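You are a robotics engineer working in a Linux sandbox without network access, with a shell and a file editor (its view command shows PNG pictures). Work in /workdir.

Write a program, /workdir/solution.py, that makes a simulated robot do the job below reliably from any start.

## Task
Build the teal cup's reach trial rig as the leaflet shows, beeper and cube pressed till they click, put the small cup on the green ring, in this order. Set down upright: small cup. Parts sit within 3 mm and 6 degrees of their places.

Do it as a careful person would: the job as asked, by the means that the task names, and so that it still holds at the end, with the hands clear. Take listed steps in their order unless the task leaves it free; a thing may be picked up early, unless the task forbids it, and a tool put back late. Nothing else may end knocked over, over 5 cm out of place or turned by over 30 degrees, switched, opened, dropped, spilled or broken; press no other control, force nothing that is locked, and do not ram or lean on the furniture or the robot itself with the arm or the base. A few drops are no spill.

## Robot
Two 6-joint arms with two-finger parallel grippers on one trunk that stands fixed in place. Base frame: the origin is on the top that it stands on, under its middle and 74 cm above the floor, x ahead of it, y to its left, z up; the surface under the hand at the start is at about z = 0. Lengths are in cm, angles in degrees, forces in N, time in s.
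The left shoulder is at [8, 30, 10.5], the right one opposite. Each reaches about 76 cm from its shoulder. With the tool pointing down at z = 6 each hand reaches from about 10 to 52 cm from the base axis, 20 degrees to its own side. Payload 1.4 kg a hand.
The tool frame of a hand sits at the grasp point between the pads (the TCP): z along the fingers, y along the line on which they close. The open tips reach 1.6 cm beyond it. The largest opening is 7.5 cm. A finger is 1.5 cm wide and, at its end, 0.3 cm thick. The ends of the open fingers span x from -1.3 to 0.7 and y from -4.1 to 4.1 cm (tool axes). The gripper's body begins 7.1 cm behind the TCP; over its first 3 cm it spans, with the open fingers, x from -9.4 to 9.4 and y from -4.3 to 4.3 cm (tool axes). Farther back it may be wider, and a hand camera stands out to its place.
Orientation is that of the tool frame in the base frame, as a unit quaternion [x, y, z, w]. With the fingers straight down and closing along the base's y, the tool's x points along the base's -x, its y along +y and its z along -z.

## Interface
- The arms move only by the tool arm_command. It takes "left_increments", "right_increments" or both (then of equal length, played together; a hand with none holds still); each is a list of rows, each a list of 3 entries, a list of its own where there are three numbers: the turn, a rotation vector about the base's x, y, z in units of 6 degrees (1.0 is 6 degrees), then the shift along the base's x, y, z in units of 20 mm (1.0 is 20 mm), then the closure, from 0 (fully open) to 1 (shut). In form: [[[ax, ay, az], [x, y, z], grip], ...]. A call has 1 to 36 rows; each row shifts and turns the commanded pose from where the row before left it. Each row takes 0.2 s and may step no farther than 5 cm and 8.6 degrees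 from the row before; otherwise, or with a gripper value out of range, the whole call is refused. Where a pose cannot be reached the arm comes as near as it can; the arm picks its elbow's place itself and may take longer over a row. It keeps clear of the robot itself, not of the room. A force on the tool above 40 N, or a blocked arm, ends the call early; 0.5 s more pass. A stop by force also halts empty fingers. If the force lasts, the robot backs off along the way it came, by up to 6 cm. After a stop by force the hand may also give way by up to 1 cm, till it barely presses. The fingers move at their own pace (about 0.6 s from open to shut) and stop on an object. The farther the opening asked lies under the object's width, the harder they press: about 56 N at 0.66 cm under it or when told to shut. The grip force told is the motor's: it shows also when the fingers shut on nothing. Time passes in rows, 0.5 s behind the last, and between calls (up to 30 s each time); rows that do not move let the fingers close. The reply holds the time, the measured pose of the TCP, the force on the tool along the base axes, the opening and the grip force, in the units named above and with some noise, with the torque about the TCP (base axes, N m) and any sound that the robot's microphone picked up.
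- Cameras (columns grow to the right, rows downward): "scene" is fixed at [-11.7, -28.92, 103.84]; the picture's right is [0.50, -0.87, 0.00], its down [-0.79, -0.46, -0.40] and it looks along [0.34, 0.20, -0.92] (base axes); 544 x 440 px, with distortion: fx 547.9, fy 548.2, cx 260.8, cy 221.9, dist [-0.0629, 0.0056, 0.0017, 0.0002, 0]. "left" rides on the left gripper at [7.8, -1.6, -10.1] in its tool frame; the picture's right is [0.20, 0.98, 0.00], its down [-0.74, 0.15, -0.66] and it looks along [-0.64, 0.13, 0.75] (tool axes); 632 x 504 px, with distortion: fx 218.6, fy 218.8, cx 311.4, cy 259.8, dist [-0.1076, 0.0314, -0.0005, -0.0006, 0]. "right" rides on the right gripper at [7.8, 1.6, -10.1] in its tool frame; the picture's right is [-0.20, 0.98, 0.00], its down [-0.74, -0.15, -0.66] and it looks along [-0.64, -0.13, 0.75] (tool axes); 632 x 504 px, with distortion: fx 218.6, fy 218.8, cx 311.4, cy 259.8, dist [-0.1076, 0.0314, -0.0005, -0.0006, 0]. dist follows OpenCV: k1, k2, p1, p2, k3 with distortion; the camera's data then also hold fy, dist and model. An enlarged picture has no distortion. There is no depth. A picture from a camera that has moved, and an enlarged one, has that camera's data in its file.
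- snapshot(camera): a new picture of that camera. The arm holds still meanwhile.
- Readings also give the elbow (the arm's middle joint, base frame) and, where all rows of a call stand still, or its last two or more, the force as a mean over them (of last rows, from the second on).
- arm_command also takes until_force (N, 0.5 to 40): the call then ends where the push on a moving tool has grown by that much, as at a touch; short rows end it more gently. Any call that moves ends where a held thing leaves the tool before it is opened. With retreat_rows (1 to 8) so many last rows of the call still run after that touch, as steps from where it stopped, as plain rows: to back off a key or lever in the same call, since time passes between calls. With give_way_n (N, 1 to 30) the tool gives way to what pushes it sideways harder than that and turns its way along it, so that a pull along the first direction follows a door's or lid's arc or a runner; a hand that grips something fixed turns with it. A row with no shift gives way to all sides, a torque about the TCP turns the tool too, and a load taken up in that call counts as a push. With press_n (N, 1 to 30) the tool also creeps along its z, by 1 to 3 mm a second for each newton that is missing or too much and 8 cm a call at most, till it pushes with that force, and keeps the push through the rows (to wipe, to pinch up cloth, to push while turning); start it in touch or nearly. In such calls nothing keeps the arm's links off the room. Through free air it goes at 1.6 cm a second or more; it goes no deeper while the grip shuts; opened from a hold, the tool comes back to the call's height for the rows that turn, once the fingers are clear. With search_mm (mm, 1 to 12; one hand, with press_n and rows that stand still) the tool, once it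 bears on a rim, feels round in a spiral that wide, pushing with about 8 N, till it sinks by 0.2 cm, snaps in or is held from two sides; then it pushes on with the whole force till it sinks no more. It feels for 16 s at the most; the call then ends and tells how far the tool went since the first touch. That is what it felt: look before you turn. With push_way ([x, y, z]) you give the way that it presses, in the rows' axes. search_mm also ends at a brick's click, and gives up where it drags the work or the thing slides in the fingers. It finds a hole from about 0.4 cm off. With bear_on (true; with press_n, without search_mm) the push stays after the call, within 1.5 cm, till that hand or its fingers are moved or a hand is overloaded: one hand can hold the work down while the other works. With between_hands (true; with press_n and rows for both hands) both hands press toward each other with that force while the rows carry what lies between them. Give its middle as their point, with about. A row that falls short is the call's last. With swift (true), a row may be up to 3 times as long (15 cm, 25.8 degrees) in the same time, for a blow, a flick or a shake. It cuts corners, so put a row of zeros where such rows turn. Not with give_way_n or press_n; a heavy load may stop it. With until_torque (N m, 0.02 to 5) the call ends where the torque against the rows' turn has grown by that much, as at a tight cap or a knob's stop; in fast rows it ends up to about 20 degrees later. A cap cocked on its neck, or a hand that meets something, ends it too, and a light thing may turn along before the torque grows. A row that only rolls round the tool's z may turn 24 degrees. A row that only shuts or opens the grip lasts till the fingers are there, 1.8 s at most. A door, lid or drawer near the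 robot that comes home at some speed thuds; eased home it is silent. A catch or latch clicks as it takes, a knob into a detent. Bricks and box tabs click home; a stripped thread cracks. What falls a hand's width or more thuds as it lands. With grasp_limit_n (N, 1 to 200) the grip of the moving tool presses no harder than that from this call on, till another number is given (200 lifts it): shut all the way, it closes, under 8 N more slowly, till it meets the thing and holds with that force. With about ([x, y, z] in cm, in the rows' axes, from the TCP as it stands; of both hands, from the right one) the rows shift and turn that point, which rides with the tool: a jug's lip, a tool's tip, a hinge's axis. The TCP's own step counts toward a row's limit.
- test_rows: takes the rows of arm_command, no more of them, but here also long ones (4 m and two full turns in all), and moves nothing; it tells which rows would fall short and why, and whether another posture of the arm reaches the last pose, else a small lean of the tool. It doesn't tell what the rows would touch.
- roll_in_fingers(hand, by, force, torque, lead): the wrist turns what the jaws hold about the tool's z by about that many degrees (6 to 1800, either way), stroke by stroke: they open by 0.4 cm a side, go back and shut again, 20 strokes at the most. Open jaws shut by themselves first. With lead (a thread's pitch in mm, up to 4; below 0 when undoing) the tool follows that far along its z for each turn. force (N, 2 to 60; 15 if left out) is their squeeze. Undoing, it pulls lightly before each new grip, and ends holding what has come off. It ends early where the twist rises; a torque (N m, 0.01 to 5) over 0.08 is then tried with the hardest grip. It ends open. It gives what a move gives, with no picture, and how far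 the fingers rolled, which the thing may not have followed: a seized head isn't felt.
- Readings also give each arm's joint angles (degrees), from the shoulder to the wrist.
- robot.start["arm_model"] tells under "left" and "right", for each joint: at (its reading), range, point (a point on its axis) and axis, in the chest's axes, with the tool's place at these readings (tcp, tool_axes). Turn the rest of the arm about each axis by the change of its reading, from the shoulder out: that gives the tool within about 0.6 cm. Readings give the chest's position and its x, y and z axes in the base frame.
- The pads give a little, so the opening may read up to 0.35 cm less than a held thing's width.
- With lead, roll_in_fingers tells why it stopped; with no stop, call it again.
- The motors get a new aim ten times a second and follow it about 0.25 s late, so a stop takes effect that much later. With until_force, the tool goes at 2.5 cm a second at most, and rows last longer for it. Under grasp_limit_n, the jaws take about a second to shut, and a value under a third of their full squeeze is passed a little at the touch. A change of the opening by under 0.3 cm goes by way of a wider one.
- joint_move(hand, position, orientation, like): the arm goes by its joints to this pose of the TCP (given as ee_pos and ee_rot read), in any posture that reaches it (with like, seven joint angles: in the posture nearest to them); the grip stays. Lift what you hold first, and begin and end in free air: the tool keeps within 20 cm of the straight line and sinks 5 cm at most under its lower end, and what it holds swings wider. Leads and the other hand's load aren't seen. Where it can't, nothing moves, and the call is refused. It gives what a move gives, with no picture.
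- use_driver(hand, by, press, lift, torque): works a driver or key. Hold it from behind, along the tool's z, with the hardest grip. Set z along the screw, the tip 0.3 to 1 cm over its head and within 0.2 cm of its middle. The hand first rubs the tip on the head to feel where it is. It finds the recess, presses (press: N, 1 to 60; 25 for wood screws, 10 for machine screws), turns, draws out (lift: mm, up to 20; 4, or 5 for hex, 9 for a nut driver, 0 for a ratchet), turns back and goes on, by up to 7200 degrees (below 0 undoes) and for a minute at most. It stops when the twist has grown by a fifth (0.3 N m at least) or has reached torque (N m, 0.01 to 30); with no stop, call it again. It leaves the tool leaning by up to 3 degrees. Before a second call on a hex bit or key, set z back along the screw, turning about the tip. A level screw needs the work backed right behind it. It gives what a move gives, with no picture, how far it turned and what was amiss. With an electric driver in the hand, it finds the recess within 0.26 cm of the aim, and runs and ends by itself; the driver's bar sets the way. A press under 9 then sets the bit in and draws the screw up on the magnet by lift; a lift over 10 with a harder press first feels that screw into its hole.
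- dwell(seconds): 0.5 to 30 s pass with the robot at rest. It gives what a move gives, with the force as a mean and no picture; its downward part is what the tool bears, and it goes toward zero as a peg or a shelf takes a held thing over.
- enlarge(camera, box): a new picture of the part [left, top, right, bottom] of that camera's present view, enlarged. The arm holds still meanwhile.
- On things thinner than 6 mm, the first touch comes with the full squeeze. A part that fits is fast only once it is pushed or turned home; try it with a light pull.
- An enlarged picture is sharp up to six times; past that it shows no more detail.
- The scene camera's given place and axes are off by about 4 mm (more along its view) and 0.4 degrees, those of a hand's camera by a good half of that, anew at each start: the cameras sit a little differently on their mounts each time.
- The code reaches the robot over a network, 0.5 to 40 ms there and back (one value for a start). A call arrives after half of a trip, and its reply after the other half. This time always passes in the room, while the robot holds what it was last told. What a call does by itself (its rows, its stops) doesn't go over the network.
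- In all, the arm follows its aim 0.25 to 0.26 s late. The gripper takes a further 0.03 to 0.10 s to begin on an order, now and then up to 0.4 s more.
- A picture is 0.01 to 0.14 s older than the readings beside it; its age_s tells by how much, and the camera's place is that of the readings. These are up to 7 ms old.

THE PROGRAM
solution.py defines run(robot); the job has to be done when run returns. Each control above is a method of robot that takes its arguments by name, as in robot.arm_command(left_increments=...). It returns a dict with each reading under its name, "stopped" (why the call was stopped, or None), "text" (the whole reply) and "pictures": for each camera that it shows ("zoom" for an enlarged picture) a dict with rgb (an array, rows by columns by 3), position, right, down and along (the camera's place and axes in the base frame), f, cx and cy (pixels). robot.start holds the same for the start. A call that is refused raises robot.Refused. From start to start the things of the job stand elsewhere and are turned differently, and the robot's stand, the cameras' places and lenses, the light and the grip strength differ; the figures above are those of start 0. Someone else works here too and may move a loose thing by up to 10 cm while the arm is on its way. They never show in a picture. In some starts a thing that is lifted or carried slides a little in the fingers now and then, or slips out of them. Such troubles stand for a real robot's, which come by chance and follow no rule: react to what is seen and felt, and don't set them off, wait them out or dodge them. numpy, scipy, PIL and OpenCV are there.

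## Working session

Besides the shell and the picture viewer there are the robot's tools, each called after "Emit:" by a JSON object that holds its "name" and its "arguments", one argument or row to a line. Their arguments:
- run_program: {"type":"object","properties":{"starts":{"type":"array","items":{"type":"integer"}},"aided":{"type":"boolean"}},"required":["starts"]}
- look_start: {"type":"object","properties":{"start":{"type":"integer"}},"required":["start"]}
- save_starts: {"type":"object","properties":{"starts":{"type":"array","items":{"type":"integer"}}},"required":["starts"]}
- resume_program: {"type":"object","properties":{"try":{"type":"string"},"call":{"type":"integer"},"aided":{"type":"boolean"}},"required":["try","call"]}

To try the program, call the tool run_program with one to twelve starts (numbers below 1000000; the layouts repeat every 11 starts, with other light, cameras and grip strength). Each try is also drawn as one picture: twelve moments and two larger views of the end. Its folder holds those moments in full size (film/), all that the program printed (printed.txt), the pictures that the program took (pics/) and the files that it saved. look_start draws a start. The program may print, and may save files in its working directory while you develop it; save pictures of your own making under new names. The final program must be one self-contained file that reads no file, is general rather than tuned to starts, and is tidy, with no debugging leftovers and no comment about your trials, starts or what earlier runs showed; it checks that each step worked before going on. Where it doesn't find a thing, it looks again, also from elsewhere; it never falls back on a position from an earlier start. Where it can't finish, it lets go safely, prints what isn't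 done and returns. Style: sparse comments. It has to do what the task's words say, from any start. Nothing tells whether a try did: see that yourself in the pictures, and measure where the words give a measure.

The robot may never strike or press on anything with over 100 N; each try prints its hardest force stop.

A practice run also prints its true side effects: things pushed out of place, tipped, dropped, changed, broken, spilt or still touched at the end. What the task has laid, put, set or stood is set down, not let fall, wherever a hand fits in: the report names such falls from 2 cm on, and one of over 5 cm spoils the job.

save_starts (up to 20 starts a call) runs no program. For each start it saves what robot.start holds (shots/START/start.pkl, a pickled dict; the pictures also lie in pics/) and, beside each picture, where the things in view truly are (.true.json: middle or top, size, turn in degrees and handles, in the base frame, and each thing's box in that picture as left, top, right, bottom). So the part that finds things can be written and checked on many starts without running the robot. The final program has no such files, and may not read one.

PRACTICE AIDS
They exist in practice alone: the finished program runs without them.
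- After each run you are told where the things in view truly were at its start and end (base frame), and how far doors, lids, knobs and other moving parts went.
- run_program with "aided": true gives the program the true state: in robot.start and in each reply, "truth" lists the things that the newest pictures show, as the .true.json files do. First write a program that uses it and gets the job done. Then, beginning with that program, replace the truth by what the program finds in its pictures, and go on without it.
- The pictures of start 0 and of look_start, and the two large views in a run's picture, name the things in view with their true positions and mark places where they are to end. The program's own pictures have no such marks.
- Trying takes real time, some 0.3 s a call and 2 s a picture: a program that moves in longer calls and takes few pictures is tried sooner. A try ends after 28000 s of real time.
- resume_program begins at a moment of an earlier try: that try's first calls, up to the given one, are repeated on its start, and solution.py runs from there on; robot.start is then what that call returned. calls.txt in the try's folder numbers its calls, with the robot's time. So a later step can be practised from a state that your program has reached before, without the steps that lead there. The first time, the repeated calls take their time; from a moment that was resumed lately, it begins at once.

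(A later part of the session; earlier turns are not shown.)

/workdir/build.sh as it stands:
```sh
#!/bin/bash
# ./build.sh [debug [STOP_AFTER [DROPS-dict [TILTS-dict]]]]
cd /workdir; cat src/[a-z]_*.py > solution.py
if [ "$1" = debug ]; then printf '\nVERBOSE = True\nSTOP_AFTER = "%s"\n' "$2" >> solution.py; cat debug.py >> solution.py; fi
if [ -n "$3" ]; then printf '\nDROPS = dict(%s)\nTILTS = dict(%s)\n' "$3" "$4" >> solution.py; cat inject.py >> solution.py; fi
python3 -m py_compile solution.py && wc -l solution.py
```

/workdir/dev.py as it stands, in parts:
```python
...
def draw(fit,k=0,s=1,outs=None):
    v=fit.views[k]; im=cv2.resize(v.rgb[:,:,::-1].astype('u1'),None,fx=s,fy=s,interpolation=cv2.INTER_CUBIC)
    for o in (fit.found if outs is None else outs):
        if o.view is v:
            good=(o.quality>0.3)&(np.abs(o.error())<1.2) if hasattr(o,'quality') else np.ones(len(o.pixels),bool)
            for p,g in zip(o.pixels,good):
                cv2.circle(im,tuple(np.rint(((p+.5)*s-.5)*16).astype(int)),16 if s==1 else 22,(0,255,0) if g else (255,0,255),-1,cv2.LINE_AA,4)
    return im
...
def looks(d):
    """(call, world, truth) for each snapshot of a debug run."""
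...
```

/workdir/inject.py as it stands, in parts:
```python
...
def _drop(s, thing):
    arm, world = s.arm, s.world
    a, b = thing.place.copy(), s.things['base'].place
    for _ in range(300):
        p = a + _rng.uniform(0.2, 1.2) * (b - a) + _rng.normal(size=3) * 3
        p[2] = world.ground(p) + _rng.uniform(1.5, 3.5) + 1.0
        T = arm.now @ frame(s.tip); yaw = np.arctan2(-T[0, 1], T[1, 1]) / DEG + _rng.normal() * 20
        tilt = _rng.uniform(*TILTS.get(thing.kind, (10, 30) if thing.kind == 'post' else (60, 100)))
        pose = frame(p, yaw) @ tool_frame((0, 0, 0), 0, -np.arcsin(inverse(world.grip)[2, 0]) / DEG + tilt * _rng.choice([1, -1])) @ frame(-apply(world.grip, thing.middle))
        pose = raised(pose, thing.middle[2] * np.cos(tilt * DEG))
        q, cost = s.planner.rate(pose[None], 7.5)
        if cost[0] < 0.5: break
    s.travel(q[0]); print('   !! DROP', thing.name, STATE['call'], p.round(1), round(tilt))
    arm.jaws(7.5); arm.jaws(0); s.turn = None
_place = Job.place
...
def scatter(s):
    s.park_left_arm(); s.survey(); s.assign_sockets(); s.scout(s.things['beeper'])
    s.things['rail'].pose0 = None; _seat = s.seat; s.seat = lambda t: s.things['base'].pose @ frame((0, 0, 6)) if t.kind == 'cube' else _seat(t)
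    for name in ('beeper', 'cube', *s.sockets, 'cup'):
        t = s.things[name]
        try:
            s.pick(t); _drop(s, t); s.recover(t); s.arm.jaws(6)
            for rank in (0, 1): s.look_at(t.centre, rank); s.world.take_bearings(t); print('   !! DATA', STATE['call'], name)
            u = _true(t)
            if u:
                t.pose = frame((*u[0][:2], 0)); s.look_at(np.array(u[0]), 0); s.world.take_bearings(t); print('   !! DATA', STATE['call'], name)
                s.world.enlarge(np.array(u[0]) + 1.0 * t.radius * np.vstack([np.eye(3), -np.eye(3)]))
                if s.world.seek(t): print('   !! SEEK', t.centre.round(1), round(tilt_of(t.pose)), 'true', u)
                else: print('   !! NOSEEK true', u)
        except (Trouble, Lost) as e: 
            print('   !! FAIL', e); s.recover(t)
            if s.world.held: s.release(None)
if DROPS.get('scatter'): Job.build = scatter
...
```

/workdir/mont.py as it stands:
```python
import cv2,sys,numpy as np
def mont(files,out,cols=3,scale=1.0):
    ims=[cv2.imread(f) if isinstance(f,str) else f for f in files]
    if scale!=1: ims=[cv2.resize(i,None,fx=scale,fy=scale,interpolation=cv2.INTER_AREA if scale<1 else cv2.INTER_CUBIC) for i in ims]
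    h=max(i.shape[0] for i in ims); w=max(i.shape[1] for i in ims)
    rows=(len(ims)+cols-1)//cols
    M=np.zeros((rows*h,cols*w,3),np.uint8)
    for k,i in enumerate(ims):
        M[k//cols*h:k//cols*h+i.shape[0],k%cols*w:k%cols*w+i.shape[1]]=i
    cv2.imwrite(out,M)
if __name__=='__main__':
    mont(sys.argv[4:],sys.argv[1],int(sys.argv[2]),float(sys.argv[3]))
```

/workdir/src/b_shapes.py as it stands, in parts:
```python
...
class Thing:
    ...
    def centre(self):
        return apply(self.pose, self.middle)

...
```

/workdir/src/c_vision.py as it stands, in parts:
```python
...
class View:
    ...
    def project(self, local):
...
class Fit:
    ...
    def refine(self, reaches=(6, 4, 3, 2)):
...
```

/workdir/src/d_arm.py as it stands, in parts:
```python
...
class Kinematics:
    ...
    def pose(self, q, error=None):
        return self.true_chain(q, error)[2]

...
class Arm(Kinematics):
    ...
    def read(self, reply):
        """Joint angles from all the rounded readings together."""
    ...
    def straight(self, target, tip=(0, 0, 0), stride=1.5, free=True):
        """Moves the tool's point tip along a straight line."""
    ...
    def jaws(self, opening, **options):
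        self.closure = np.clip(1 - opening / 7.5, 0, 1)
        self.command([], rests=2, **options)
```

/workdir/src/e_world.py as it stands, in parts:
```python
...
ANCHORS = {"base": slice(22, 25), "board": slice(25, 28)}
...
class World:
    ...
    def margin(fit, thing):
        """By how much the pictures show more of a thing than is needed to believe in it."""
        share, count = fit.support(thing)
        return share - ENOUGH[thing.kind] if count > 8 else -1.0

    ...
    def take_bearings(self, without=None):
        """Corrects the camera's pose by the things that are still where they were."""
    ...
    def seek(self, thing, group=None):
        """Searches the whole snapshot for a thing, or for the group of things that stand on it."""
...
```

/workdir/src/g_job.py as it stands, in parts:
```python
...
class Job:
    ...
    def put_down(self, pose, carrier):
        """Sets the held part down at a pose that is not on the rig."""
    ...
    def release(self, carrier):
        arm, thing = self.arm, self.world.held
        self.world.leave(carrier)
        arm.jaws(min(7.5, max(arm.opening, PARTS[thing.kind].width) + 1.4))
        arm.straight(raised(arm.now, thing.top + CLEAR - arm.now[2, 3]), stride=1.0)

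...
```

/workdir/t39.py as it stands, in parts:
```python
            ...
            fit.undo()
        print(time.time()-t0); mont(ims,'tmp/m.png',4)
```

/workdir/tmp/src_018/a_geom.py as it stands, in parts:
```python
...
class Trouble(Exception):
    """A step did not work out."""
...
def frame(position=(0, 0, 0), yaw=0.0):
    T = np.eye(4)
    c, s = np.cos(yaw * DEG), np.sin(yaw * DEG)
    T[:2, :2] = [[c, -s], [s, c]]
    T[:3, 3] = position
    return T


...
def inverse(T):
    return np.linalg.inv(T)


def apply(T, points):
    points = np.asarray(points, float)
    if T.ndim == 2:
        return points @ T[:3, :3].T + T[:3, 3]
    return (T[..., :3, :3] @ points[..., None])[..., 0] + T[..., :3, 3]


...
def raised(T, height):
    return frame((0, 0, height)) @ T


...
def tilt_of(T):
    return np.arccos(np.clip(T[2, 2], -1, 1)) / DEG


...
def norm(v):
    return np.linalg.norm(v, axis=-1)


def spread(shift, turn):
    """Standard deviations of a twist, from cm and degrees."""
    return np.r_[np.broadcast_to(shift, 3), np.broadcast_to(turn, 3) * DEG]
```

```bash
cd /workdir && tail -22 runs/023_start2/debug.txt | cut -c1-200; sed -n '/== pick cube/,/== pick post/p' runs/023_start7/debug.txt | cut -c1-230 | head -40; grep -B6 'FAIL the arm' runs/023_start7/debug.txt runs/023_start1/debug.txt | cut -c1-220
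```

```text
== pick post 2 call 51 t=101.3 cpu=43
Traceback (most recent call last):
  File "solution.py", line 1801, in run
    try: _run(Spy(robot))
         ~~~~^^^^^^^^^^^^
  File "solution.py", line 1700, in run
    stage()
    ~~~~~^^
  File "solution.py", line 1840, in scatter
    s.pick(t); _drop(s, t); s.recover(t); s.arm.jaws(6)
    ~~~~~~^^^
  File "solution.py", line 1750, in g
    out = f(s, *a, **k); after(s, out, pre, *a, **k); return out
  File "solution.py", line 1459, in pick
    self.put_down(self.rest, None)
    ~~~~~~~~~~~~~^^^^^^^^^^^^^^^^^
  File "solution.py", line 1503, in put_down
    above = raised(pose, PARTS[thing.kind].lift)
  File "solution.py", line 72, in raised
    return frame((0, 0, height)) @ T
           ~~~~~~~~~~~~~~~~~~~~~~^~~
ValueError: matmul: Input operand 1 does not have enough dimensions (has 0, gufunc core with signature (n?,k),(k,m?)->(n?,m?) requires 1)
== pick cube call 17 t=50.5 cpu=29
   grasp yaw 83 lean 25
    [18] travel at [ 28.33 -12.98   8.02] lead [ 0.06 -0.3   0.89 -0.12 -0.32 -0.59] F [1.6 0.9 0.6] w 5.74 
  fit10 [19] v1 board:0.69/31 post 1:0.80/36 post 2:0.80/57 cube:1.00/24 beeper:0.04/137 screen:0.90/25 rail:0.63/49 dcam [-0.26  0.37  0.04] [-0.14  0.17  0.4 ]
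  fit11 [20] v2 board:0.64/41 post 1:0.80/36 post 2:0.72/91 cube:0.92/110 beeper:0.02/223 screen:0.83/49 rail:0.63/49 dcam [ 0.02  0.   -0.02] [-0.04  0.01  0.  ]
    [21] straight at [ 28.18 -12.47   6.63] lead [-0.33  0.91  0.68 -0.36 -0.44 -0.64] F [-0.4  1.   1.1] w 5.74 
    [22] nudge at [ 28.17 -12.6    6.49] lead [-0.25  0.77  0.28  0.21 -0.05 -0.27] F [-1.   0.2  0.2] w 5.74 
    [23] straight at [ 28.09 -12.62   3.12] lead [-0.42  1.01  0.75 -0.73 -0.54 -0.73] F [ 0.6 -0.2 -0.3] w 5.74 
  fit12 [24] v1 board:0.86/19 cube:0.00/0 dcam [0.06 0.07 0.03] [ 0.   -0.05  0.05]
    [25] straight at [ 28.13 -12.66   7.76] lead [-0.19 -0.3  -0.35  0.3  -0.18 -0.32] F [-1.  -0.2 -0.6] w 5.74 
   grasp yaw 83 lean 25
    [26] travel at [ 28.39 -12.59   8.  ] lead [-0.17 -0.21 -0.02 -0.38 -0.39 -0.27] F [-0.4 -0.3 -1.3] w 5.74 
  fit13 [27] v1 board:0.63/26 post 1:0.76/38 post 2:0.78/56 cube:1.00/17 beeper:0.03/141 screen:0.87/25 rail:0.62/50 dcam [-0.1   0.05 -0.  ] [ 0.09 -0.11  0.06]
  fit14 [28] v2 board:0.64/37 post 1:0.78/37 post 2:0.65/104 cube:0.92/78 beeper:0.02/230 screen:0.79/49 rail:0.54/58 dcam [-0.02  0.   -0.02] [-0.01 -0.07 -0.01]
    [29] straight at [ 27.98 -12.73   6.61] lead [-0.12  1.16  0.58 -0.57 -0.11  0.01] F [-0.6  0.   0.3] w 5.74 
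    [30] straight at [ 27.95 -12.73   3.14] lead [-0.12  1.45  0.47 -0.77 -0.06 -0.69] F [-0.5  0.1 -0.6] w 5.74 
  fit15 [31] v1 board:0.81/21 cube:0.51/6 dcam [0.04 0.03 0.05] [-0.03 -0.03  0.05]
    [32] straight at [ 28.06 -12.65   7.77] lead [-0.22 -0.2  -0.32  0.36 -0.14 -0.31] F [-0.3 -0.2 -2. ] w 5.74 
   grasp yaw 83 lean 25
    [33] travel at [ 28.14 -12.75   7.78] lead [-0.22 -0.14  0.09 -0.13 -0.01 -0.64] F [ 0.5  0.3 -0.4] w 5.74 
  fit16 [34] v1 board:0.69/29 post 1:0.82/35 post 2:0.77/56 cube:1.00/16 beeper:0.04/138 screen:0.91/24 rail:0.64/49 dcam [0.   0.05 0.03] [-0.2   0.09 -0.  ]
  fit17 [35] v2 board:0.61/39 post 1:0.80/35 post 2:0.69/91 cube:0.98/75 beeper:0.03/231 screen:0.86/42 rail:0.64/49 dcam [-0.    0.01 -0.01] [-0.03 -0.02 -0.02]
    [36] straight at [ 28.15 -12.64   6.6 ] lead [-0.3   1.13  0.44 -0.28 -0.66 -0.69] F [-0.1  0.9  0.1] w 5.74 
    [37] straight at [ 28.16 -12.61   3.13] lead [-0.12  1.04  0.67 -0.49 -0.53 -0.47] F [-0.1  0.9  0.5] w 5.74 
  fit18 [38] v1 board:0.82/19 cube:0.00/0 dcam [0.04 0.04 0.02] [-0.01 -0.04  0.11]
    [39] straight at [ 28.18 -12.74   7.9 ] lead [ 0.12  0.03 -0.37  0.18 -0.15 -0.28] F [-0.3  0.1 -1.5] w 5.74 
   grasp yaw 83 lean 25
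    [40] travel at [ 28.23 -12.63   7.9 ] lead [ 0.25 -0.07  0.67 -0.37  0.36 -0.04] F [0.9 0.1 1. ] w 5.74 
  fit19 [41] v1 board:0.66/30 post 1:0.76/36 post 2:0.78/56 cube:1.00/16 beeper:0.04/142 screen:0.92/25 rail:0.63/50 dcam [ 0.02 -0.03  0.03] [-0.05 -0.09 -0.  ]
  fit20 [42] v2 board:0.58/40 post 1:0.76/36 post 2:0.71/91 cube:0.98/76 beeper:0.02/230 screen:0.84/48 rail:0.62/53 dcam [0.01 0.02 0.  ] [-0.1  -0.01  0.  ]
    [43] straight at [ 28.14 -12.72   6.65] lead [ 0.23  0.93  0.92 -0.91  0.25 -0.26] F [0.1 0.  0.8] w 5.74 
    [44] straight at [ 28.13 -12.73   2.99] lead [ 0.29  0.79  0.85 -0.88 -0.06  0.01] F [ 0.  -0.1 -0.4] w 5.74 
  fit21 [45] v1 board:0.82/21 cube:0.81/2 dcam [ 0.02 -0.01  0.03] [-0.01 -0.   -0.06]
    [46] straight at [ 28.17 -12.73   7.76] lead [ 0.12 -0.04 -0.29  0.19 -0.11 -0.19] F [ 0.5  0.2 -0.6] w 5.74 
   grasp yaw 83 lean 25
    [47] travel at [ 28.2  -12.68   7.99] lead [ 0.37 -0.16  0.14 -0.29  0.34  0.12] F [ 0.3 -0.7  0.3] w 5.74 
  fit22 [48] v1 board:0.69/30 post 1:0.77/37 post 2:0.76/56 cube:1.00/17 beeper:0.04/139 screen:0.88/25 rail:0.63/50 dcam [-0.02 -0.04 -0.01] [ 0.06 -0.08 -0.08]
  fit23 [49] v2 board:0.63/41 post 1:0.79/36 post 2:0.72/91 cube:0.96/78 beeper:0.03/230 screen:0.82/48 rail:0.59/54 dcam [-0.    0.01 -0.01] [-0.02 -0.04 -0.01]
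    [50] straight at [ 28.13 -12.66   6.56] lead [ 0.25  1.06  0.69 -0.57  0.19  0.02] F [ 0.1 -0.1  1.4] w 5.74 
    [51] straight at [ 27.95 -12.77   3.05] lead [ 0.2   1.53  0.19 -0.5  -0.21 -0.3 ] F [0.4 0.3 0.8] w 5.74 
runs/023_start7/debug.txt-  fit34 [77] v1 board:0.52/64 post 1:0.55/74 post 2:0.63/102 cube:0.72/58 beeper:0.01/58 screen:0.85/40 rail:0.89/20 dcam [-0.02 -0.13  0.1 ] [-0.1   0.16 -0.05]
runs/023_start7/debug.txt-  fit35 [78] v2 board:0.52/202 post 1:0.46/209 post 2:0.55/375 cube:0.77/237 beeper:0.01/57 screen:0.89/127 rail:0.89/19 dcam [ 0.   -0.03 -0.04] [ 0.04 -0.01  0.04]
runs/023_start7/debug.txt-    [79] straight at [28.7  -6.98 14.46] lead [ 0.03 -1.31  3.16 -2.78 -1.42  0.05] F [0.9 1.1 0.8] w 4.26 
runs/023_start7/debug.txt-    [80] nudge at [28.71 -7.01 14.34] lead [-0.07 -1.19  2.94 -2.57 -1.6  -0.16] F [0.7 1.  0.4] w 4.26 
runs/023_start7/debug.txt-    [81] nudge at [28.59 -7.01 14.04] lead [-0.26 -1.16  2.56 -2.36 -1.78 -0.54] F [1.4 1.6 0.2] w 4.26 
runs/023_start7/debug.txt-    [82] straight at [28.55 -7.04  8.71] lead [-0.26  0.46  2.6  -2.58 -1.58 -0.47] F [-0.2  0.3  1.5] w 4.26 
runs/023_start7/debug.txt:   !! FAIL the arm was held up
--
runs/023_start1/debug.txt-    [12] nudge at [30.62 -1.01  3.35] lead [-0.17  0.19  0.18  0.15  0.37 -0.27] F [-0.6  0.5 -0.3] w 6.1 
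runs/023_start1/debug.txt-    [13] jaws at [30.62 -1.02  3.34] lead [-0.16  0.14  0.23  0.07  0.37 -0.27] F [-0.8 -0.5 -0.8] w 3.86 
runs/023_start1/debug.txt-    [14] straight at [30.73 -0.96  5.42] lead [-0.19 -1.4  -0.37  0.41  0.02 -0.25] F [-0.7 -0.6 -1. ] w 3.86 
runs/023_start1/debug.txt-  fit11 [15] v1 beeper:0.85/63 dcam [0. 0. 0.] [0. 0. 0.]
runs/023_start1/debug.txt-     grip [-0.22  0.    2.51] d [-0.02  0.   -0.03 -0.   -0.38 -0.  ] 
runs/023_start1/debug.txt-    [16] travel at [ 20.73 -12.03   8.81] lead [  0.31 -11.23  11.7   -8.36   1.38   5.56] F [ 0.7 -0.3  0.1] w 3.86 
runs/023_start1/debug.txt:   !! FAIL the arm was held up
```

```bash
cd /workdir && python3 - <<'E'
s=open('inject.py').read()
s=s.replace("    arm.jaws(7.5); arm.jaws(0); s.turn = None","    arm.jaws(7.5); arm.straight(raised(arm.now, 5)); arm.jaws(0); s.turn = None")
s=s.replace("if s.world.held: s.release(None)","if s.world.held: s.put_down(*s.origin)")
s=s.replace("if cost[0] < 0.5: break\n","if cost[0] < 0.6 and pose[2, 2] < -0.35: break\n    else: raise Trouble('no drop pose')\n")
s=s.replace("(60, 100)","(45, 85)").replace("range(300)","range(600)")
open('inject.py','w').write(s)
E
./build.sh debug none "scatter=1"
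```

```text
1859 solution.py
```

Emit:
{"name": "run_program", "arguments": {
  "starts": [1,2,5,7,9],
  "aided": true
}}

```text
start 1: the program ran to its end; ended at 256 s after 134 calls; force stops 0; side effects: cup tipped; cup is still touched; picture: runs/024_start1/film.png
truly, at the start (base frame, cm): trial base middle [23.2, -21.1, 1.8], turned -74.0 degrees; slotted post middle [29.8, 17.3, 6.3], turned -86.0 degrees; slotted post middle [30.2, 10.8, 6.3], turned -86.0 degrees; orange screen middle [36.9, 9.3, 4.6], turned -86.0 degrees; top rail middle [23.3, 9.3, 2.3], turned -86.0 degrees; marker cube middle [30.6, 5.3, 2.6], turned -86.0 degrees; blue beeper middle [31.1, -1.2, 2.0], turned -86.0 degrees; small cup middle [20.4, -47.5, 4.1], turned -128.0 degrees; green ring top [21.9, -25.7, 1.4], turned -74.0 degrees; yellow wooden block middle [33.0, 29.0, 2.0], turned -76.0 degrees; red tomato tub middle [43.0, -43.1, 4.1], turned -16.0 degrees; blue wooden block middle [28.0, 40.0, 2.0], turned -93.0 degrees; trial rig leaflet middle [53.0, 16.5, 13.3], turned -90.0 degrees; microphone mute button middle [50.6, -16.0, 4.3], slid to -0.0 (shut 0.0, open 0.2); microphone middle [47.5, -14.4, 2.8], turned -26.0 degrees; red wooden block middle [23.0, 32.0, 2.0], turned -110.0 degrees
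truly, at the end (base frame, cm): trial base middle [23.2, -21.1, 1.8], turned -74.0 degrees; slotted post middle [22.8, -12.8, 2.4], turned -84.0 degrees; slotted post middle [28.3, -0.5, 1.8], turned -97.0 degrees; orange screen middle [36.9, 9.2, 4.6], turned -86.0 degrees; top rail middle [23.3, 9.3, 2.3], turned -86.0 degrees; marker cube middle [22.2, -25.3, 3.2], turned -151.0 degrees; blue beeper middle [27.1, -21.0, 3.4], turned -92.0 degrees; small cup middle [8.8, 0.3, 3.3], turned 162.0 degrees; green ring top [21.9, -25.7, 1.4], turned -74.0 degrees; blue wooden block middle [28.0, 40.0, 2.0], turned -93.0 degrees; green wooden block middle [22.0, 50.0, 2.0], turned -59.0 degrees; yellow corn tub middle [23.0, 62.0, 2.8], turned -60.0 degrees; cereal bowl middle [52.0, 47.0, 3.4], turned -90.0 degrees; yellow wooden block middle [33.0, 29.0, 2.0], turned -76.0 degrees; red wooden block middle [23.0, 32.0, 2.0], turned -110.0 degrees; foam windscreen middle [42.0, -11.7, 3.7], turned -26.0 degrees
truly, parts that move: microphone mute button slides from 0 (shut) to 2 (open) mm: -0 at the start, -0 to -0 on the way, -0 at the end
OK    !! DROP beeper 16 [ 25.6 -24.4   5.2] 51
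   !! recover beeper 19
   !! look_at 22
   !! DATA 24 beeper
   !! look_at 24
   !! DATA 26 beeper
   !! look_at 26
   !! DATA 28 beeper
   !! NOSEEK true ([26.5, -15.7, 3.4], 102.0, 90)
   !! MOVED 42 blue beeper [ 26.5 -15.7   3.4] -> [ 27.1 -21.    3.4] -92.0 90
   !! DROP cube 42 [ 24.7 -22.4   5.8] 47
   !! recover cube 45
   !! look_at 48
   !! DATA 50 cube
   !! look_at 50
   !! DATA 52 cube
   !! look_at 52
   !! DATA 54 cube
   !! SEEK [ 22.2 -25.3   3.4] 0 true ([22.2, -25.3, 3.2], -151.0, 0)
   !! DROP post 2 68 [29.5 -6.2  2.6] 14
   !! recover post 2 71
   !! look_at 74
   !! DATA 76 post 2
   !! look_at 76
   !! DATA 78 post 2
   !!

start 2: the program ran to its end; ended at 250 s after 131 calls; force stops 0; side effects: cup is still touched; picture: runs/024_start2/film.png
truly, at the start (base frame, cm): trial base middle [23.6, -18.4, 1.8], turned -75.0 degrees; slotted post middle [29.6, 17.6, 6.3], turned -95.0 degrees; slotted post middle [29.0, 11.2, 6.3], turned -95.0 degrees; orange screen middle [35.3, 8.6, 4.6], turned -95.0 degrees; top rail middle [22.0, 10.7, 2.3], turned -95.0 degrees; marker cube middle [28.6, 5.7, 2.6], turned -95.0 degrees; blue beeper middle [28.0, -0.8, 2.0], turned -95.0 degrees; small cup middle [27.7, -41.5, 4.1], turned -96.0 degrees; green ring top [22.2, -22.9, 1.4], turned -75.0 degrees; yellow wooden block middle [33.0, 29.0, 2.0], turned -76.0 degrees; blue wooden block middle [28.0, 40.0, 2.0], turned -93.0 degrees; trial rig leaflet middle [53.0, 16.5, 13.3], turned -90.0 degrees; microphone mute button middle [50.6, -16.0, 4.3], slid to -0.0 (shut 0.0, open 0.2); microphone middle [47.5, -14.4, 2.8], turned -26.0 degrees; red wooden block middle [23.0, 32.0, 2.0], turned -110.0 degrees; foam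 windscreen middle [42.0, -11.7, 3.7], turned -26.0 degrees
truly, at the end (base frame, cm): trial base middle [23.6, -18.4, 1.8], turned -75.0 degrees; slotted post middle [36.3, -7.4, 1.0], turned -70.0 degrees; slotted post middle [11.5, -8.9, 1.0], turned 8.0 degrees; orange screen middle [35.3, 8.6, 4.6], turned -95.0 degrees; top rail middle [22.0, 10.7, 2.3], turned -95.0 degrees; marker cube middle [24.2, -21.3, 3.6], turned -135.0 degrees; blue beeper middle [27.2, -1.3, 2.0], turned -59.0 degrees; small cup middle [14.5, -29.5, 4.7], turned -84.0 degrees; green ring top [22.2, -22.9, 1.4], turned -75.0 degrees; blue wooden block middle [28.0, 40.0, 2.0], turned -93.0 degrees; green wooden block middle [22.0, 50.0, 2.0], turned -59.0 degrees; yellow corn tub middle [23.0, 62.0, 2.8], turned -60.0 degrees; cereal bowl middle [52.0, 47.0, 3.4], turned -90.0 degrees; yellow wooden block middle [33.0, 29.0, 2.0], turned -76.0 degrees; red wooden block middle [23.0, 32.0, 2.0], turned -110.0 degrees; foam windscreen middle [42.0, -11.7, 3.7], turned -26.0 degrees
truly, parts that move: microphone mute button slides from 0 (shut) to 2 (open) mm: -0 at the start, -0 to -0 on the way, -0 at the end
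OK    !! DROP beeper 18 [29.7 -3.4  3.9] 57
   !! recover beeper 21
   !! look_at 24
   !! DATA 26 beeper
   !! look_at 26
   !! DATA 28 beeper
   !! look_at 28
   !! DATA 30 beeper
   !! SEEK [28.6 -1.7  2.1] 0 true ([27.2, -1.3, 2.0], -59.0, 0)
   !! DROP cube 43 [ 25.2 -22.    5.6] 72
   !! recover cube 46
   !! look_at 49
   !! DATA 51 cube
   !! look_at 51
   !! DATA 53 cube
   !! look_at 53
   !! DATA 55 cube
   !! SEEK [ 24.8 -21.5   3.7] 10 true ([24.2, -21.3, 3.6], -135.0, 81)
   !! DROP post 2 67 [20.4 -7.   2.7] 14
   !! recover post 2 70
   !! look_at 73
   !! DATA 75 post 2
   !! look_at 75
   !! DATA 77 post 2
   !! look_at 77
   !! DATA 79 post 2
   !! SEEK [12.5 -8.6  1.1] 91 tr

start 5: the program ran to its end; ended at 244 s after 114 calls; force stops 0; side effects: none; picture: runs/024_start5/film.png
truly, at the start (base frame, cm): trial base middle [21.8, -34.9, 1.8], turned -94.0 degrees; slotted post middle [20.3, 7.8, 6.3], turned -98.0 degrees; slotted post middle [19.4, 1.4, 6.3], turned -98.0 degrees; orange screen middle [25.5, -1.6, 4.6], turned -98.0 degrees; top rail middle [12.3, 1.4, 2.3], turned -98.0 degrees; marker cube middle [18.6, -4.1, 2.6], turned -98.0 degrees; blue beeper middle [17.6, -10.5, 2.0], turned -98.0 degrees; small cup middle [25.4, -57.1, 4.1], turned -130.0 degrees; green ring top [19.0, -38.7, 1.4], turned -94.0 degrees; foam windscreen middle [42.0, -21.7, 3.7], turned -26.0 degrees; microphone middle [47.5, -24.4, 2.8], turned -26.0 degrees; microphone mute button middle [50.6, -26.0, 4.3], slid to -0.0 (shut 0.0, open 0.2); blue wooden block middle [28.0, 30.0, 2.0], turned -93.0 degrees; yellow wooden block middle [33.0, 19.0, 2.0], turned -76.0 degrees; cereal bowl middle [52.0, 37.0, 3.4], turned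 -90.0 degrees; red wooden block middle [23.0, 22.0, 2.0], turned -110.0 degrees
truly, at the end (base frame, cm): trial base middle [21.8, -34.9, 1.8], turned -94.0 degrees; slotted post middle [20.1, -3.2, 2.6], turned -98.0 degrees; slotted post middle [18.1, -32.8, 3.0], turned 160.0 degrees; orange screen middle [25.5, -1.6, 4.6], turned -98.0 degrees; top rail middle [12.3, 1.4, 2.3], turned -98.0 degrees; marker cube middle [26.5, -33.4, 3.2], turned -68.0 degrees; blue beeper middle [17.6, -10.4, 2.0], turned -98.0 degrees; small cup middle [25.3, -57.0, 4.1], turned -130.0 degrees; green ring top [19.0, -38.7, 1.4], turned -94.0 degrees; yellow corn tub middle [23.0, 52.0, 2.8], turned -60.0 degrees; green wooden block middle [22.0, 40.0, 2.0], turned -59.0 degrees; blue wooden block middle [28.0, 30.0, 2.0], turned -93.0 degrees; cereal bowl middle [52.0, 37.0, 3.4], turned -90.0 degrees; grey tray middle [47.0, 63.0, 1.8], turned 0.0 degrees; red wooden block middle [23.0, 22.0, 2.0], turned -110.0 degrees; yellow wooden block middle [33.0, 19.0, 2.0], turned -76.0 degrees
truly, parts that move: microphone mute button slides from 0 (shut) to 2 (open) mm: -0 at the start, -0 to -0 on the way, -0 at the end
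OK    !! FAIL the arm was held up
   !! recover beeper 15
   !! DROP cube 33 [ 26.3 -32.7   4. ] 47
   !! recover cube 36
   !! look_at 39
   !! DATA 41 cube
   !! look_at 41
   !! DATA 43 cube
   !! look_at 43
   !! DATA 45 cube
   !! SEEK [ 26.6 -34.    3.3] 0 true ([26.5, -33.4, 3.2], -68.0, 0)
   !! DROP post 2 58 [ 19.2 -26.    5.7] 17
   !! recover post 2 61
   !! look_at 64
   !! DATA 66 post 2
   !! look_at 66
   !! DATA 68 post 2
   !! look_at 68
   !! DATA 70 post 2
   !! NOSEEK true ([18.1, -32.8, 3.0], 160.0, 92)
   !! DROP post 1 82 [23.9 -8.5  5.1] 13
   !! recover post 1 85
   !! look_at 88
   !! DATA 90 post 1
   !! look_at 90
   !! DATA 92 post 1
   !! look_at 92
   !! DATA 94

start 7: the program ran to its end; ended at 262 s after 130 calls; force stops 0; side effects: cup tipped; picture: runs/024_start7/film.png
truly, at the start (base frame, cm): trial base middle [23.2, -41.6, 1.8], turned -90.0 degrees; slotted post middle [30.4, -0.7, 6.3], turned -99.0 degrees; slotted post middle [29.4, -7.1, 6.3], turned -99.0 degrees; orange screen middle [35.5, -10.0, 4.6], turned -99.0 degrees; top rail middle [22.3, -7.0, 2.3], turned -99.0 degrees; marker cube middle [28.6, -12.5, 2.6], turned -99.0 degrees; blue beeper middle [27.6, -19.0, 2.0], turned -99.0 degrees; small cup middle [26.7, -63.5, 4.1], turned -97.0 degrees; foam windscreen middle [42.0, -31.7, 3.7], turned -26.0 degrees; microphone middle [47.5, -34.4, 2.8], turned -26.0 degrees; microphone mute button middle [50.6, -36.0, 4.3], slid to -0.0 (shut 0.0, open 0.2); cereal bowl middle [52.0, 27.0, 3.4], turned -90.0 degrees; blue wooden block middle [28.0, 20.0, 2.0], turned -93.0 degrees; green wooden block middle [22.0, 30.0, 2.0], turned -59.0 degrees; yellow corn tub middle [23.0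, 42.0, 2.8], turned -60.0 degrees; yellow wooden block middle [33.0, 9.0, 2.0], turned -76.0 degrees
truly, at the end (base frame, cm): trial base middle [23.2, -41.6, 1.8], turned -90.0 degrees; slotted post middle [34.5, -42.0, 1.0], turned -180.0 degrees; slotted post middle [32.9, -23.0, 1.7], turned -74.0 degrees; orange screen middle [35.5, -10.0, 4.6], turned -99.0 degrees; top rail middle [22.3, -7.0, 2.3], turned -99.0 degrees; marker cube middle [20.9, -46.9, 3.2], turned 82.0 degrees; blue beeper middle [24.4, -33.3, 3.0], turned -161.0 degrees; small cup middle [29.3, -42.4, 4.7], turned 170.0 degrees; green ring top [20.7, -45.6, 1.4], turned -90.0 degrees; yellow corn tub middle [23.0, 42.0, 2.8], turned -60.0 degrees; grey tray middle [47.0, 53.0, 1.8], turned 0.0 degrees; green wooden block middle [22.0, 30.0, 2.0], turned -59.0 degrees; foam windscreen middle [42.0, -31.7, 3.7], turned -26.0 degrees; cereal bowl middle [52.0, 27.0, 3.4], turned -90.0 degrees; blue wooden block middle [28.0, 20.0, 2.0], turned -93.0 degrees; microphone middle [47.5, -34.4, 2.8], turned -26.0 degrees
truly, parts that move: microphone mute button slides from 0 (shut) to 2 (open) mm: -0 at the start, -0 to -0 on the way, -0 at the end
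OK    !! DROP beeper 16 [ 24.8 -34.5   4.3] 48
   !! recover beeper 19
   !! look_at 22
   !! DATA 24 beeper
   !! look_at 24
   !! DATA 26 beeper
   !! look_at 26
   !! DATA 28 beeper
   !! SEEK [ 24.7 -33.6   3.1] 13 true ([24.4, -33.3, 3.0], -161.0, 13)
   !! DROP cube 40 [ 20.8 -48.6   4.9] 64
   !! recover cube 43
   !! look_at 46
   !! DATA 48 cube
   !! look_at 48
   !! DATA 50 cube
   !! look_at 50
   !! DATA 52 cube
   !! SEEK [ 21.3 -47.2   3.4] 90 true ([20.8, -46.9, 3.2], 106.0, 90)
   !! DROP post 2 66 [ 27.8 -25.1   3.3] 15
   !! recover post 2 69
   !! look_at 72
   !! DATA 74 post 2
   !! look_at 74
   !! DATA 76 post 2
   !! look_at 76
   !! DATA 78 post 2
   !! SEEK [ 33.4 -23

start 9: the program ran to its end; ended at 250 s after 126 calls; force stops 0; side effects: none; picture: runs/024_start9/film.png
truly, at the start (base frame, cm): trial base middle [24.5, -39.9, 1.8], turned -84.0 degrees; slotted post middle [17.6, -1.1, 6.3], turned -91.0 degrees; slotted post middle [17.6, -7.6, 6.3], turned -91.0 degrees; orange screen middle [24.0, -9.6, 4.6], turned -91.0 degrees; top rail middle [10.6, -8.5, 2.3], turned -91.0 degrees; marker cube middle [17.5, -13.1, 2.6], turned -91.0 degrees; blue beeper middle [17.4, -19.6, 2.0], turned -91.0 degrees; small cup middle [26.8, -61.4, 4.1], turned -115.0 degrees; green ring top [22.4, -44.1, 1.4], turned -84.0 degrees; foam windscreen middle [42.0, -31.7, 3.7], turned -26.0 degrees; microphone middle [47.5, -34.4, 2.8], turned -26.0 degrees; microphone mute button middle [50.6, -36.0, 4.3], slid to -0.0 (shut 0.0, open 0.2); cereal bowl middle [52.0, 27.0, 3.4], turned -90.0 degrees; blue wooden block middle [28.0, 20.0, 2.0], turned -93.0 degrees; green wooden block middle [22.0, 30.0, 2.0],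 turned -59.0 degrees; yellow corn tub middle [23.0, 42.0, 2.8], turned -60.0 degrees
truly, at the end (base frame, cm): trial base middle [24.5, -39.9, 1.8], turned -84.0 degrees; slotted post middle [37.1, -42.5, 1.8], turned 108.0 degrees; slotted post middle [26.7, -20.5, 1.8], turned -73.0 degrees; orange screen middle [24.0, -9.6, 4.6], turned -91.0 degrees; top rail middle [10.6, -8.5, 2.3], turned -91.0 degrees; marker cube middle [20.8, -31.8, 3.9], turned 111.0 degrees; blue beeper middle [24.1, -39.8, 3.0], turned -50.0 degrees; small cup middle [30.5, -39.2, 5.5], turned -129.0 degrees; green ring top [22.4, -44.1, 1.4], turned -84.0 degrees; cereal bowl middle [52.0, 27.0, 3.4], turned -90.0 degrees; blue wooden block middle [28.0, 20.0, 2.0], turned -93.0 degrees; green wooden block middle [22.0, 30.0, 2.0], turned -59.0 degrees; yellow corn tub middle [23.0, 42.0, 2.8], turned -60.0 degrees; yellow wooden block middle [33.0, 9.0, 2.0], turned -76.0 degrees; red wooden block middle [23.0, 12.0, 2.0], turned -110.0 degrees; grey tray middle [47.0, 53.0, 1.8], turned 0.0 degrees
truly, parts that move: microphone mute button slides from 0 (shut) to 2 (open) mm: -0 at the start, -0 to -0 on the way, -0 at the end
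OK    !! DROP beeper 16 [ 23.3 -38.1   4.4] 48
   !! recover beeper 19
   !! look_at 22
   !! DATA 24 beeper
   !! look_at 24
   !! DATA 26 beeper
   !! look_at 26
   !! DATA 28 beeper
   !! SEEK [ 24.4 -39.3   3.2] 13 true ([24.1, -39.8, 3.0], -50.0, 14)
   !! DROP cube 40 [ 20.9 -32.8   4.9] 73
   !! recover cube 43
   !! look_at 46
   !! DATA 48 cube
   !! look_at 48
   !! DATA 50 cube
   !! look_at 50
   !! DATA 52 cube
   !! SEEK [ 29.6 -30.7   3.2] 0 true ([20.8, -31.8, 3.9], 111.0, 105)
   !! DROP post 2 63 [ 22.4 -20.4   4.3] 23
   !! recover post 2 66
   !! look_at 69
   !! DATA 71 post 2
   !! look_at 71
   !! DATA 73 post 2
   !! look_at 73
   !! DATA 75 post 2
   !! SEEK [ 28.2 -20.
```

```bash
cd /workdir && cat > fallen.py <<'E'
from dev import *
import re
def cases(pattern='02[234]'):
    for d in sorted(glob.glob(f'runs/{pattern}_start*')):
        txt=open(d+'/debug.txt').read(); data={int(c):n for c,n in re.findall(r'!! DATA (\d+) (.*)',txt)}
        for c,s,make,truth in looks(d):
            if c in data: yield d,c,data[c],s,make,truth
if __name__=='__main__':
    ims=[]
    for d,c,name,s,make,truth in cases():
        w=make()
        if w.zooms:
            im=cv2.resize(w.zooms[0].rgb[:,:,::-1].astype('u1'),None,fx=.4,fy=.4,interpolation=cv2.INTER_AREA); cv2.putText(im,f'{d[5:]} {c}',(3,14),0,.45,(0,0,255),1); ims.append((name,im))
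    ims.sort(key=lambda p:p[0]); print(len(ims)); mont([i for _,i in ims],'tmp/m.png',7)
E
OMP_NUM_THREADS=1 python3 fallen.py; grep -h 'SEEK' runs/024*/debug.txt
```

```text
34
   !! NOSEEK true ([26.5, -15.7, 3.4], 102.0, 90)
   !! SEEK [ 22.2 -25.3   3.4] 0 true ([22.2, -25.3, 3.2], -151.0, 0)
   !! SEEK [28.5 -0.7  1.7] 91 true ([28.3, -0.5, 1.8], -98.0, 90)
   !! SEEK [ 15.  -17.9   2.5] 89 true ([22.8, -12.9, 2.7], -175.0, 90)
   !! SEEK [9.  0.3 3.5] 90 true ([8.8, 0.3, 3.3], 162.0, 90)
   !! SEEK [28.6 -1.7  2.1] 0 true ([27.2, -1.3, 2.0], -59.0, 0)
   !! SEEK [ 24.8 -21.5   3.7] 10 true ([24.2, -21.3, 3.6], -135.0, 81)
   !! SEEK [12.5 -8.6  1.1] 91 true ([11.5, -8.9, 1.0], 8.0, 90)
   !! SEEK [37.4 -8.1  1. ] 91 true ([36.3, -7.4, 1.0], -70.0, 90)
   !! SEEK [ 15.3 -29.9   4.4] 11 true ([14.7, -30.2, 4.7], -79.0, 15)
   !! SEEK [ 26.6 -34.    3.3] 0 true ([26.5, -33.4, 3.2], -68.0, 0)
   !! NOSEEK true ([18.1, -32.8, 3.0], 160.0, 92)
   !! SEEK [22.5 -3.3  2.5] 85 true ([20.1, -3.2, 2.6], -98.0, 82)
   !! SEEK [ 24.7 -33.6   3.1] 13 true ([24.4, -33.3, 3.0], -161.0, 13)
   !! SEEK [ 21.3 -47.2   3.4] 90 true ([20.8, -46.9, 3.2], 106.0, 90)
   !! SEEK [ 33.4 -23.2   0.9] 96 true ([32.9, -23.0, 1.7], -74.0, 85)
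   !! SEEK [ 35.2 -42.1   0.8] 90 true ([34.5, -42.0, 1.0], -180.0, 90)
   !! SEEK [ 29.7 -42.6   4.7] 90 true ([29.3, -42.4, 4.7], 170.0, 90)
   !! SEEK [ 24.4 -39.3   3.2] 13 true ([24.1, -39.8, 3.0], -50.0, 14)
   !! SEEK [ 29.6 -30.7   3.2] 0 true ([20.8, -31.8, 3.9], 111.0, 105)
   !! SEEK [ 28.2 -20.1   1. ] 92 true ([26.7, -20.5, 1.8], -73.0, 90)
   !! SEEK [ 37.4 -42.4   1.1] 88 true ([37.1, -42.5, 1.8], 108.0, 98)
   !! SEEK [ 30.8 -38.9   5.5] 0 true ([30.5, -39.2, 5.5], -129.0, 0)
```

View /workdir/tmp/m.png

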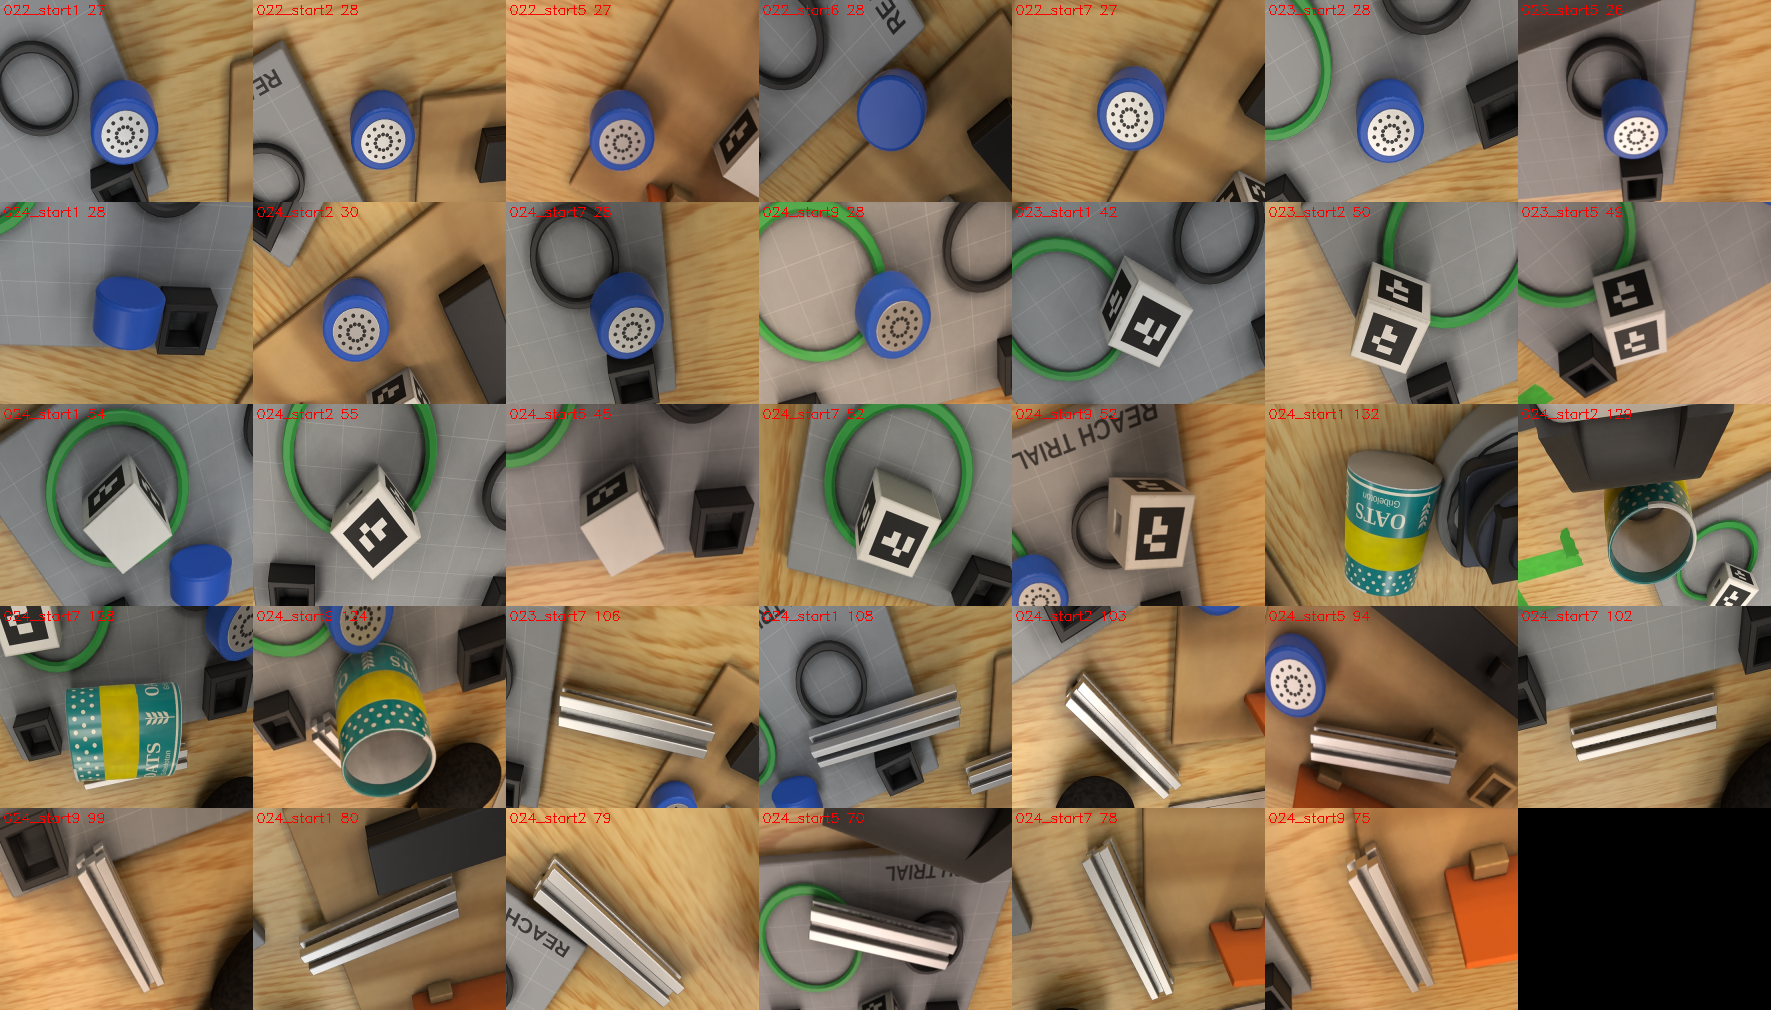

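```bash
cd /workdir && cat > t40.py <<'E'
# benchmark seek on fallen parts: t40.py KIND...
from fallen import *
from multiprocessing import Pool
C=[c for c in cases() if c[2].split()[0] in sys.argv[1:]]
def one(i):
    d,c,name,s,make,truth=C[i]
    w=make(); t=w.things[name]; t.carrier=None; t.strayed=True
    U=[u for u in truth if NAMES.get(u['name'])==t.kind and (t.kind!='post' or u['tilt']>20)]
    if not U: return None
    for o in list(w.things.values()):
        if o is not t and o.carrier is None and o.kind not in ANCHORS and o.kind!='cup' and not any(NAMES.get(u['name'])==o.kind and norm(o.centre-u['centre'])<2.5 for u in truth): del w.things[o.name]
    U=[u for u in U if not any(o is not t and o.kind==t.kind and norm(o.centre-u['centre'])<2.5 for o in w.things.values())] or U
    w.take_bearings(t); t0=time.time(); ok=w.seek(t); dt=time.time()-t0
    u=min(U,key=lambda u:norm(t.centre-u['centre'])); err=norm(t.centre-u['centre'])
    if not ok: t.pose=frame(np.array(u['centre'])-t.middle)
    fit=w.fit([t],{t:spread(.02,.1)}).refine((2,)); m=w.margin(fit,t)
    tl=tilt_of(t.pose); dtl=abs(tl-u['tilt'])
    if t.kind=='post': dtl=abs(abs(tl-90)-abs(u['tilt']-90))
    res='MISS' if not ok else 'WRONG' if err>2.6 else 'TILT' if dtl>8 else 'ok'
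    im=draw(fit,0,2) if ok else cv2.resize(w.views[0].rgb[:,:,::-1].astype('u1'),None,fx=2,fy=2); px=w.views[0].project(apply(inverse(w.camera),t.centre))*2; h=125; x,y=np.clip(px,h,np.array(im.shape[1::-1])-h).astype(int); im=im[y-h:y+h,x-h:x+h].copy()
    cv2.putText(im,f'{d[6:8]}.{d[14:]} {c} {res} {m:.2f}',(3,14),0,.5,(0,0,255),2)
    return res,f"{d[5:]} {c} {name} {res} m={m:.2f} err {err:.1f} dz {t.centre[2]-u['centre'][2]:.1f} tilt {tl:.0f}/{u['tilt']} {dt:.0f}s",im,m,dt
if __name__=='__main__':
    R=[r for r in Pool(2).map(one,range(len(C))) if r]
    for r in R:
        if r[0]!='ok': print(r[1])
    print({k:sum(r[0]==k for r in R) for k in ('ok','TILT','WRONG','MISS')},'margins ok',np.sort([r[3] for r in R if r[0]=='ok']),'time',np.mean([r[4] for r in R]))
    mont([r[2] for r in R],'tmp/m.png',7)
E
for k in beeper cube post cup; do OMP_NUM_THREADS=1 python3 t40.py $k; cp tmp/m.png tmp/m_$k.png; done
```

```text
022_start6 24 beeper TILT m=0.39 err 1.4 dz -0.6 tilt 180/161 6s
022_start6 26 beeper TILT m=0.22 err 1.0 dz -0.6 tilt 180/161 6s
022_start6 28 beeper TILT m=0.19 err 0.8 dz -0.6 tilt 180/161 6s
022_start7 23 beeper TILT m=0.32 err 0.8 dz -0.3 tilt 2/13 3s
022_start7 25 beeper TILT m=0.35 err 0.7 dz -0.3 tilt 2/13 3s
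022_start7 27 beeper TILT m=0.37 err 0.7 dz -0.3 tilt 2/13 4s
024_start1 24 beeper MISS m=-0.24 err 9.0 dz -0.0 tilt 0/90 10s
024_start1 26 beeper MISS m=-0.22 err 9.0 dz -0.0 tilt 0/90 10s
024_start1 28 beeper MISS m=-0.24 err 2.2 dz -0.0 tilt 0/90 9s
024_start7 24 beeper TILT m=0.29 err 0.8 dz -0.4 tilt 1/13 3s
024_start7 26 beeper TILT m=0.34 err 0.8 dz -0.4 tilt 1/13 3s
024_start7 28 beeper TILT m=0.30 err 0.8 dz -0.5 tilt 1/13 4s
024_start9 24 beeper TILT m=0.22 err 0.6 dz -0.2 tilt 180/14 6s
024_start9 26 beeper TILT m=0.27 err 0.8 dz -0.3 tilt 2/14 3s
024_start9 28 beeper TILT m=0.27 err 0.8 dz -0.4 tilt 1/14 3s
{'ok': 18, 'TILT': 12, 'WRONG': 0, 'MISS': 3} margins ok [0.36 0.46 0.46 0.48 0.52 0.54 0.54 0.55 0.56 0.56 0.56 0.57 0.57 0.57 0.57 0.57 0.57 0.58] time 4.228028817610308
023_start1 38 cube MISS m=-0.34 err 18.8 dz 18.5 tilt 5/96 8s
023_start1 40 cube MISS m=-0.34 err 25.3 dz 24.8 tilt 10/96 8s
023_start1 42 cube MISS m=-0.34 err 15.7 dz 15.6 tilt 21/96 8s
023_start2 46 cube MISS m=-0.29 err 19.1 dz 18.6 tilt 4/85 8s
023_start2 48 cube MISS m=-0.33 err 25.4 dz 24.9 tilt 11/85 7s
023_start2 50 cube MISS m=-0.35 err 15.7 dz 15.5 tilt 20/85 8s
023_start5 45 cube MISS m=-0.30 err 19.3 dz 18.7 tilt 4/95 7s
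023_start5 47 cube MISS m=-0.35 err 26.0 dz 25.2 tilt 10/95 8s
023_start5 49 cube MISS m=-0.30 err 16.7 dz 15.6 tilt 4/95 9s
024_start2 51 cube TILT m=0.15 err 0.8 dz -0.3 tilt 89/81 8s
024_start2 53 cube TILT m=0.24 err 0.7 dz -0.3 tilt 89/81 7s
024_start2 55 cube TILT m=0.23 err 0.6 dz -0.3 tilt 89/81 7s
024_start5 43 cube MISS m=-0.22 err 0.8 dz 0.0 tilt 0/0 7s
024_start7 48 cube TILT m=0.14 err 0.6 dz 0.1 tilt 1/90 3s
024_start9 48 cube MISS m=-0.24 err 1.2 dz 0.0 tilt 0/105 8s
024_start9 50 cube TILT m=0.14 err 1.1 dz -0.6 tilt 90/105 7s
024_start9 52 cube WRONG m=0.11 err 3.0 dz -0.7 tilt 0/105 8s
{'ok': 7, 'TILT': 5, 'WRONG': 1, 'MISS': 11} margins ok [0.17 0.31 0.33 0.35 0.36 0.39 0.56] time 6.78592003385226
024_start1 108 post 1 WRONG m=0.22 err 16.9 dz -0.2 tilt 88/90 5s
024_start2 77 post 2 WRONG m=0.37 err 8.2 dz 1.3 tilt 90/90 6s
024_start5 66 post 2 MISS m=-0.27 err 8.0 dz 0.0 tilt 0/92 11s
024_start5 68 post 2 WRONG m=0.06 err 7.6 dz -0.6 tilt 90/92 10s
024_start5 70 post 2 MISS m=-0.29 err 2.5 dz -0.0 tilt 0/92 11s
024_start5 92 post 1 WRONG m=0.17 err 2.8 dz -0.6 tilt 88/82 10s
024_start5 94 post 1 WRONG m=0.30 err 2.7 dz -0.5 tilt 88/82 5s
024_start7 74 post 2 TILT m=0.12 err 2.1 dz 1.4 tilt 65/85 10s
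024_start7 98 post 1 WRONG m=0.22 err 18.8 dz 5.9 tilt 3/90 3s
{'ok': 24, 'TILT': 1, 'WRONG': 6, 'MISS': 2} margins ok [0.12 0.14 0.16 0.16 0.18 0.19 0.21 0.25 0.27 0.27 0.3  0.3  0.32 0.32 0.34 0.34 0.35 0.35 0.38 0.4  0.41 0.43 0.43 0.55] time 6.8429201516238125
024_start2 125 cup MISS m=-0.23 err 4.2 dz 0.0 tilt 0/15 7s
024_start2 127 cup TILT m=0.11 err 1.1 dz -0.6 tilt 4/15 6s
024_start2 129 cup MISS m=-0.23 err 0.8 dz -0.0 tilt 0/15 6s
{'ok': 9, 'TILT': 1, 'WRONG': 0, 'MISS': 2} margins ok [0.38 0.39 0.4  0.45 0.47 0.49 0.49 0.49 0.49] time 6.20581316947937
```

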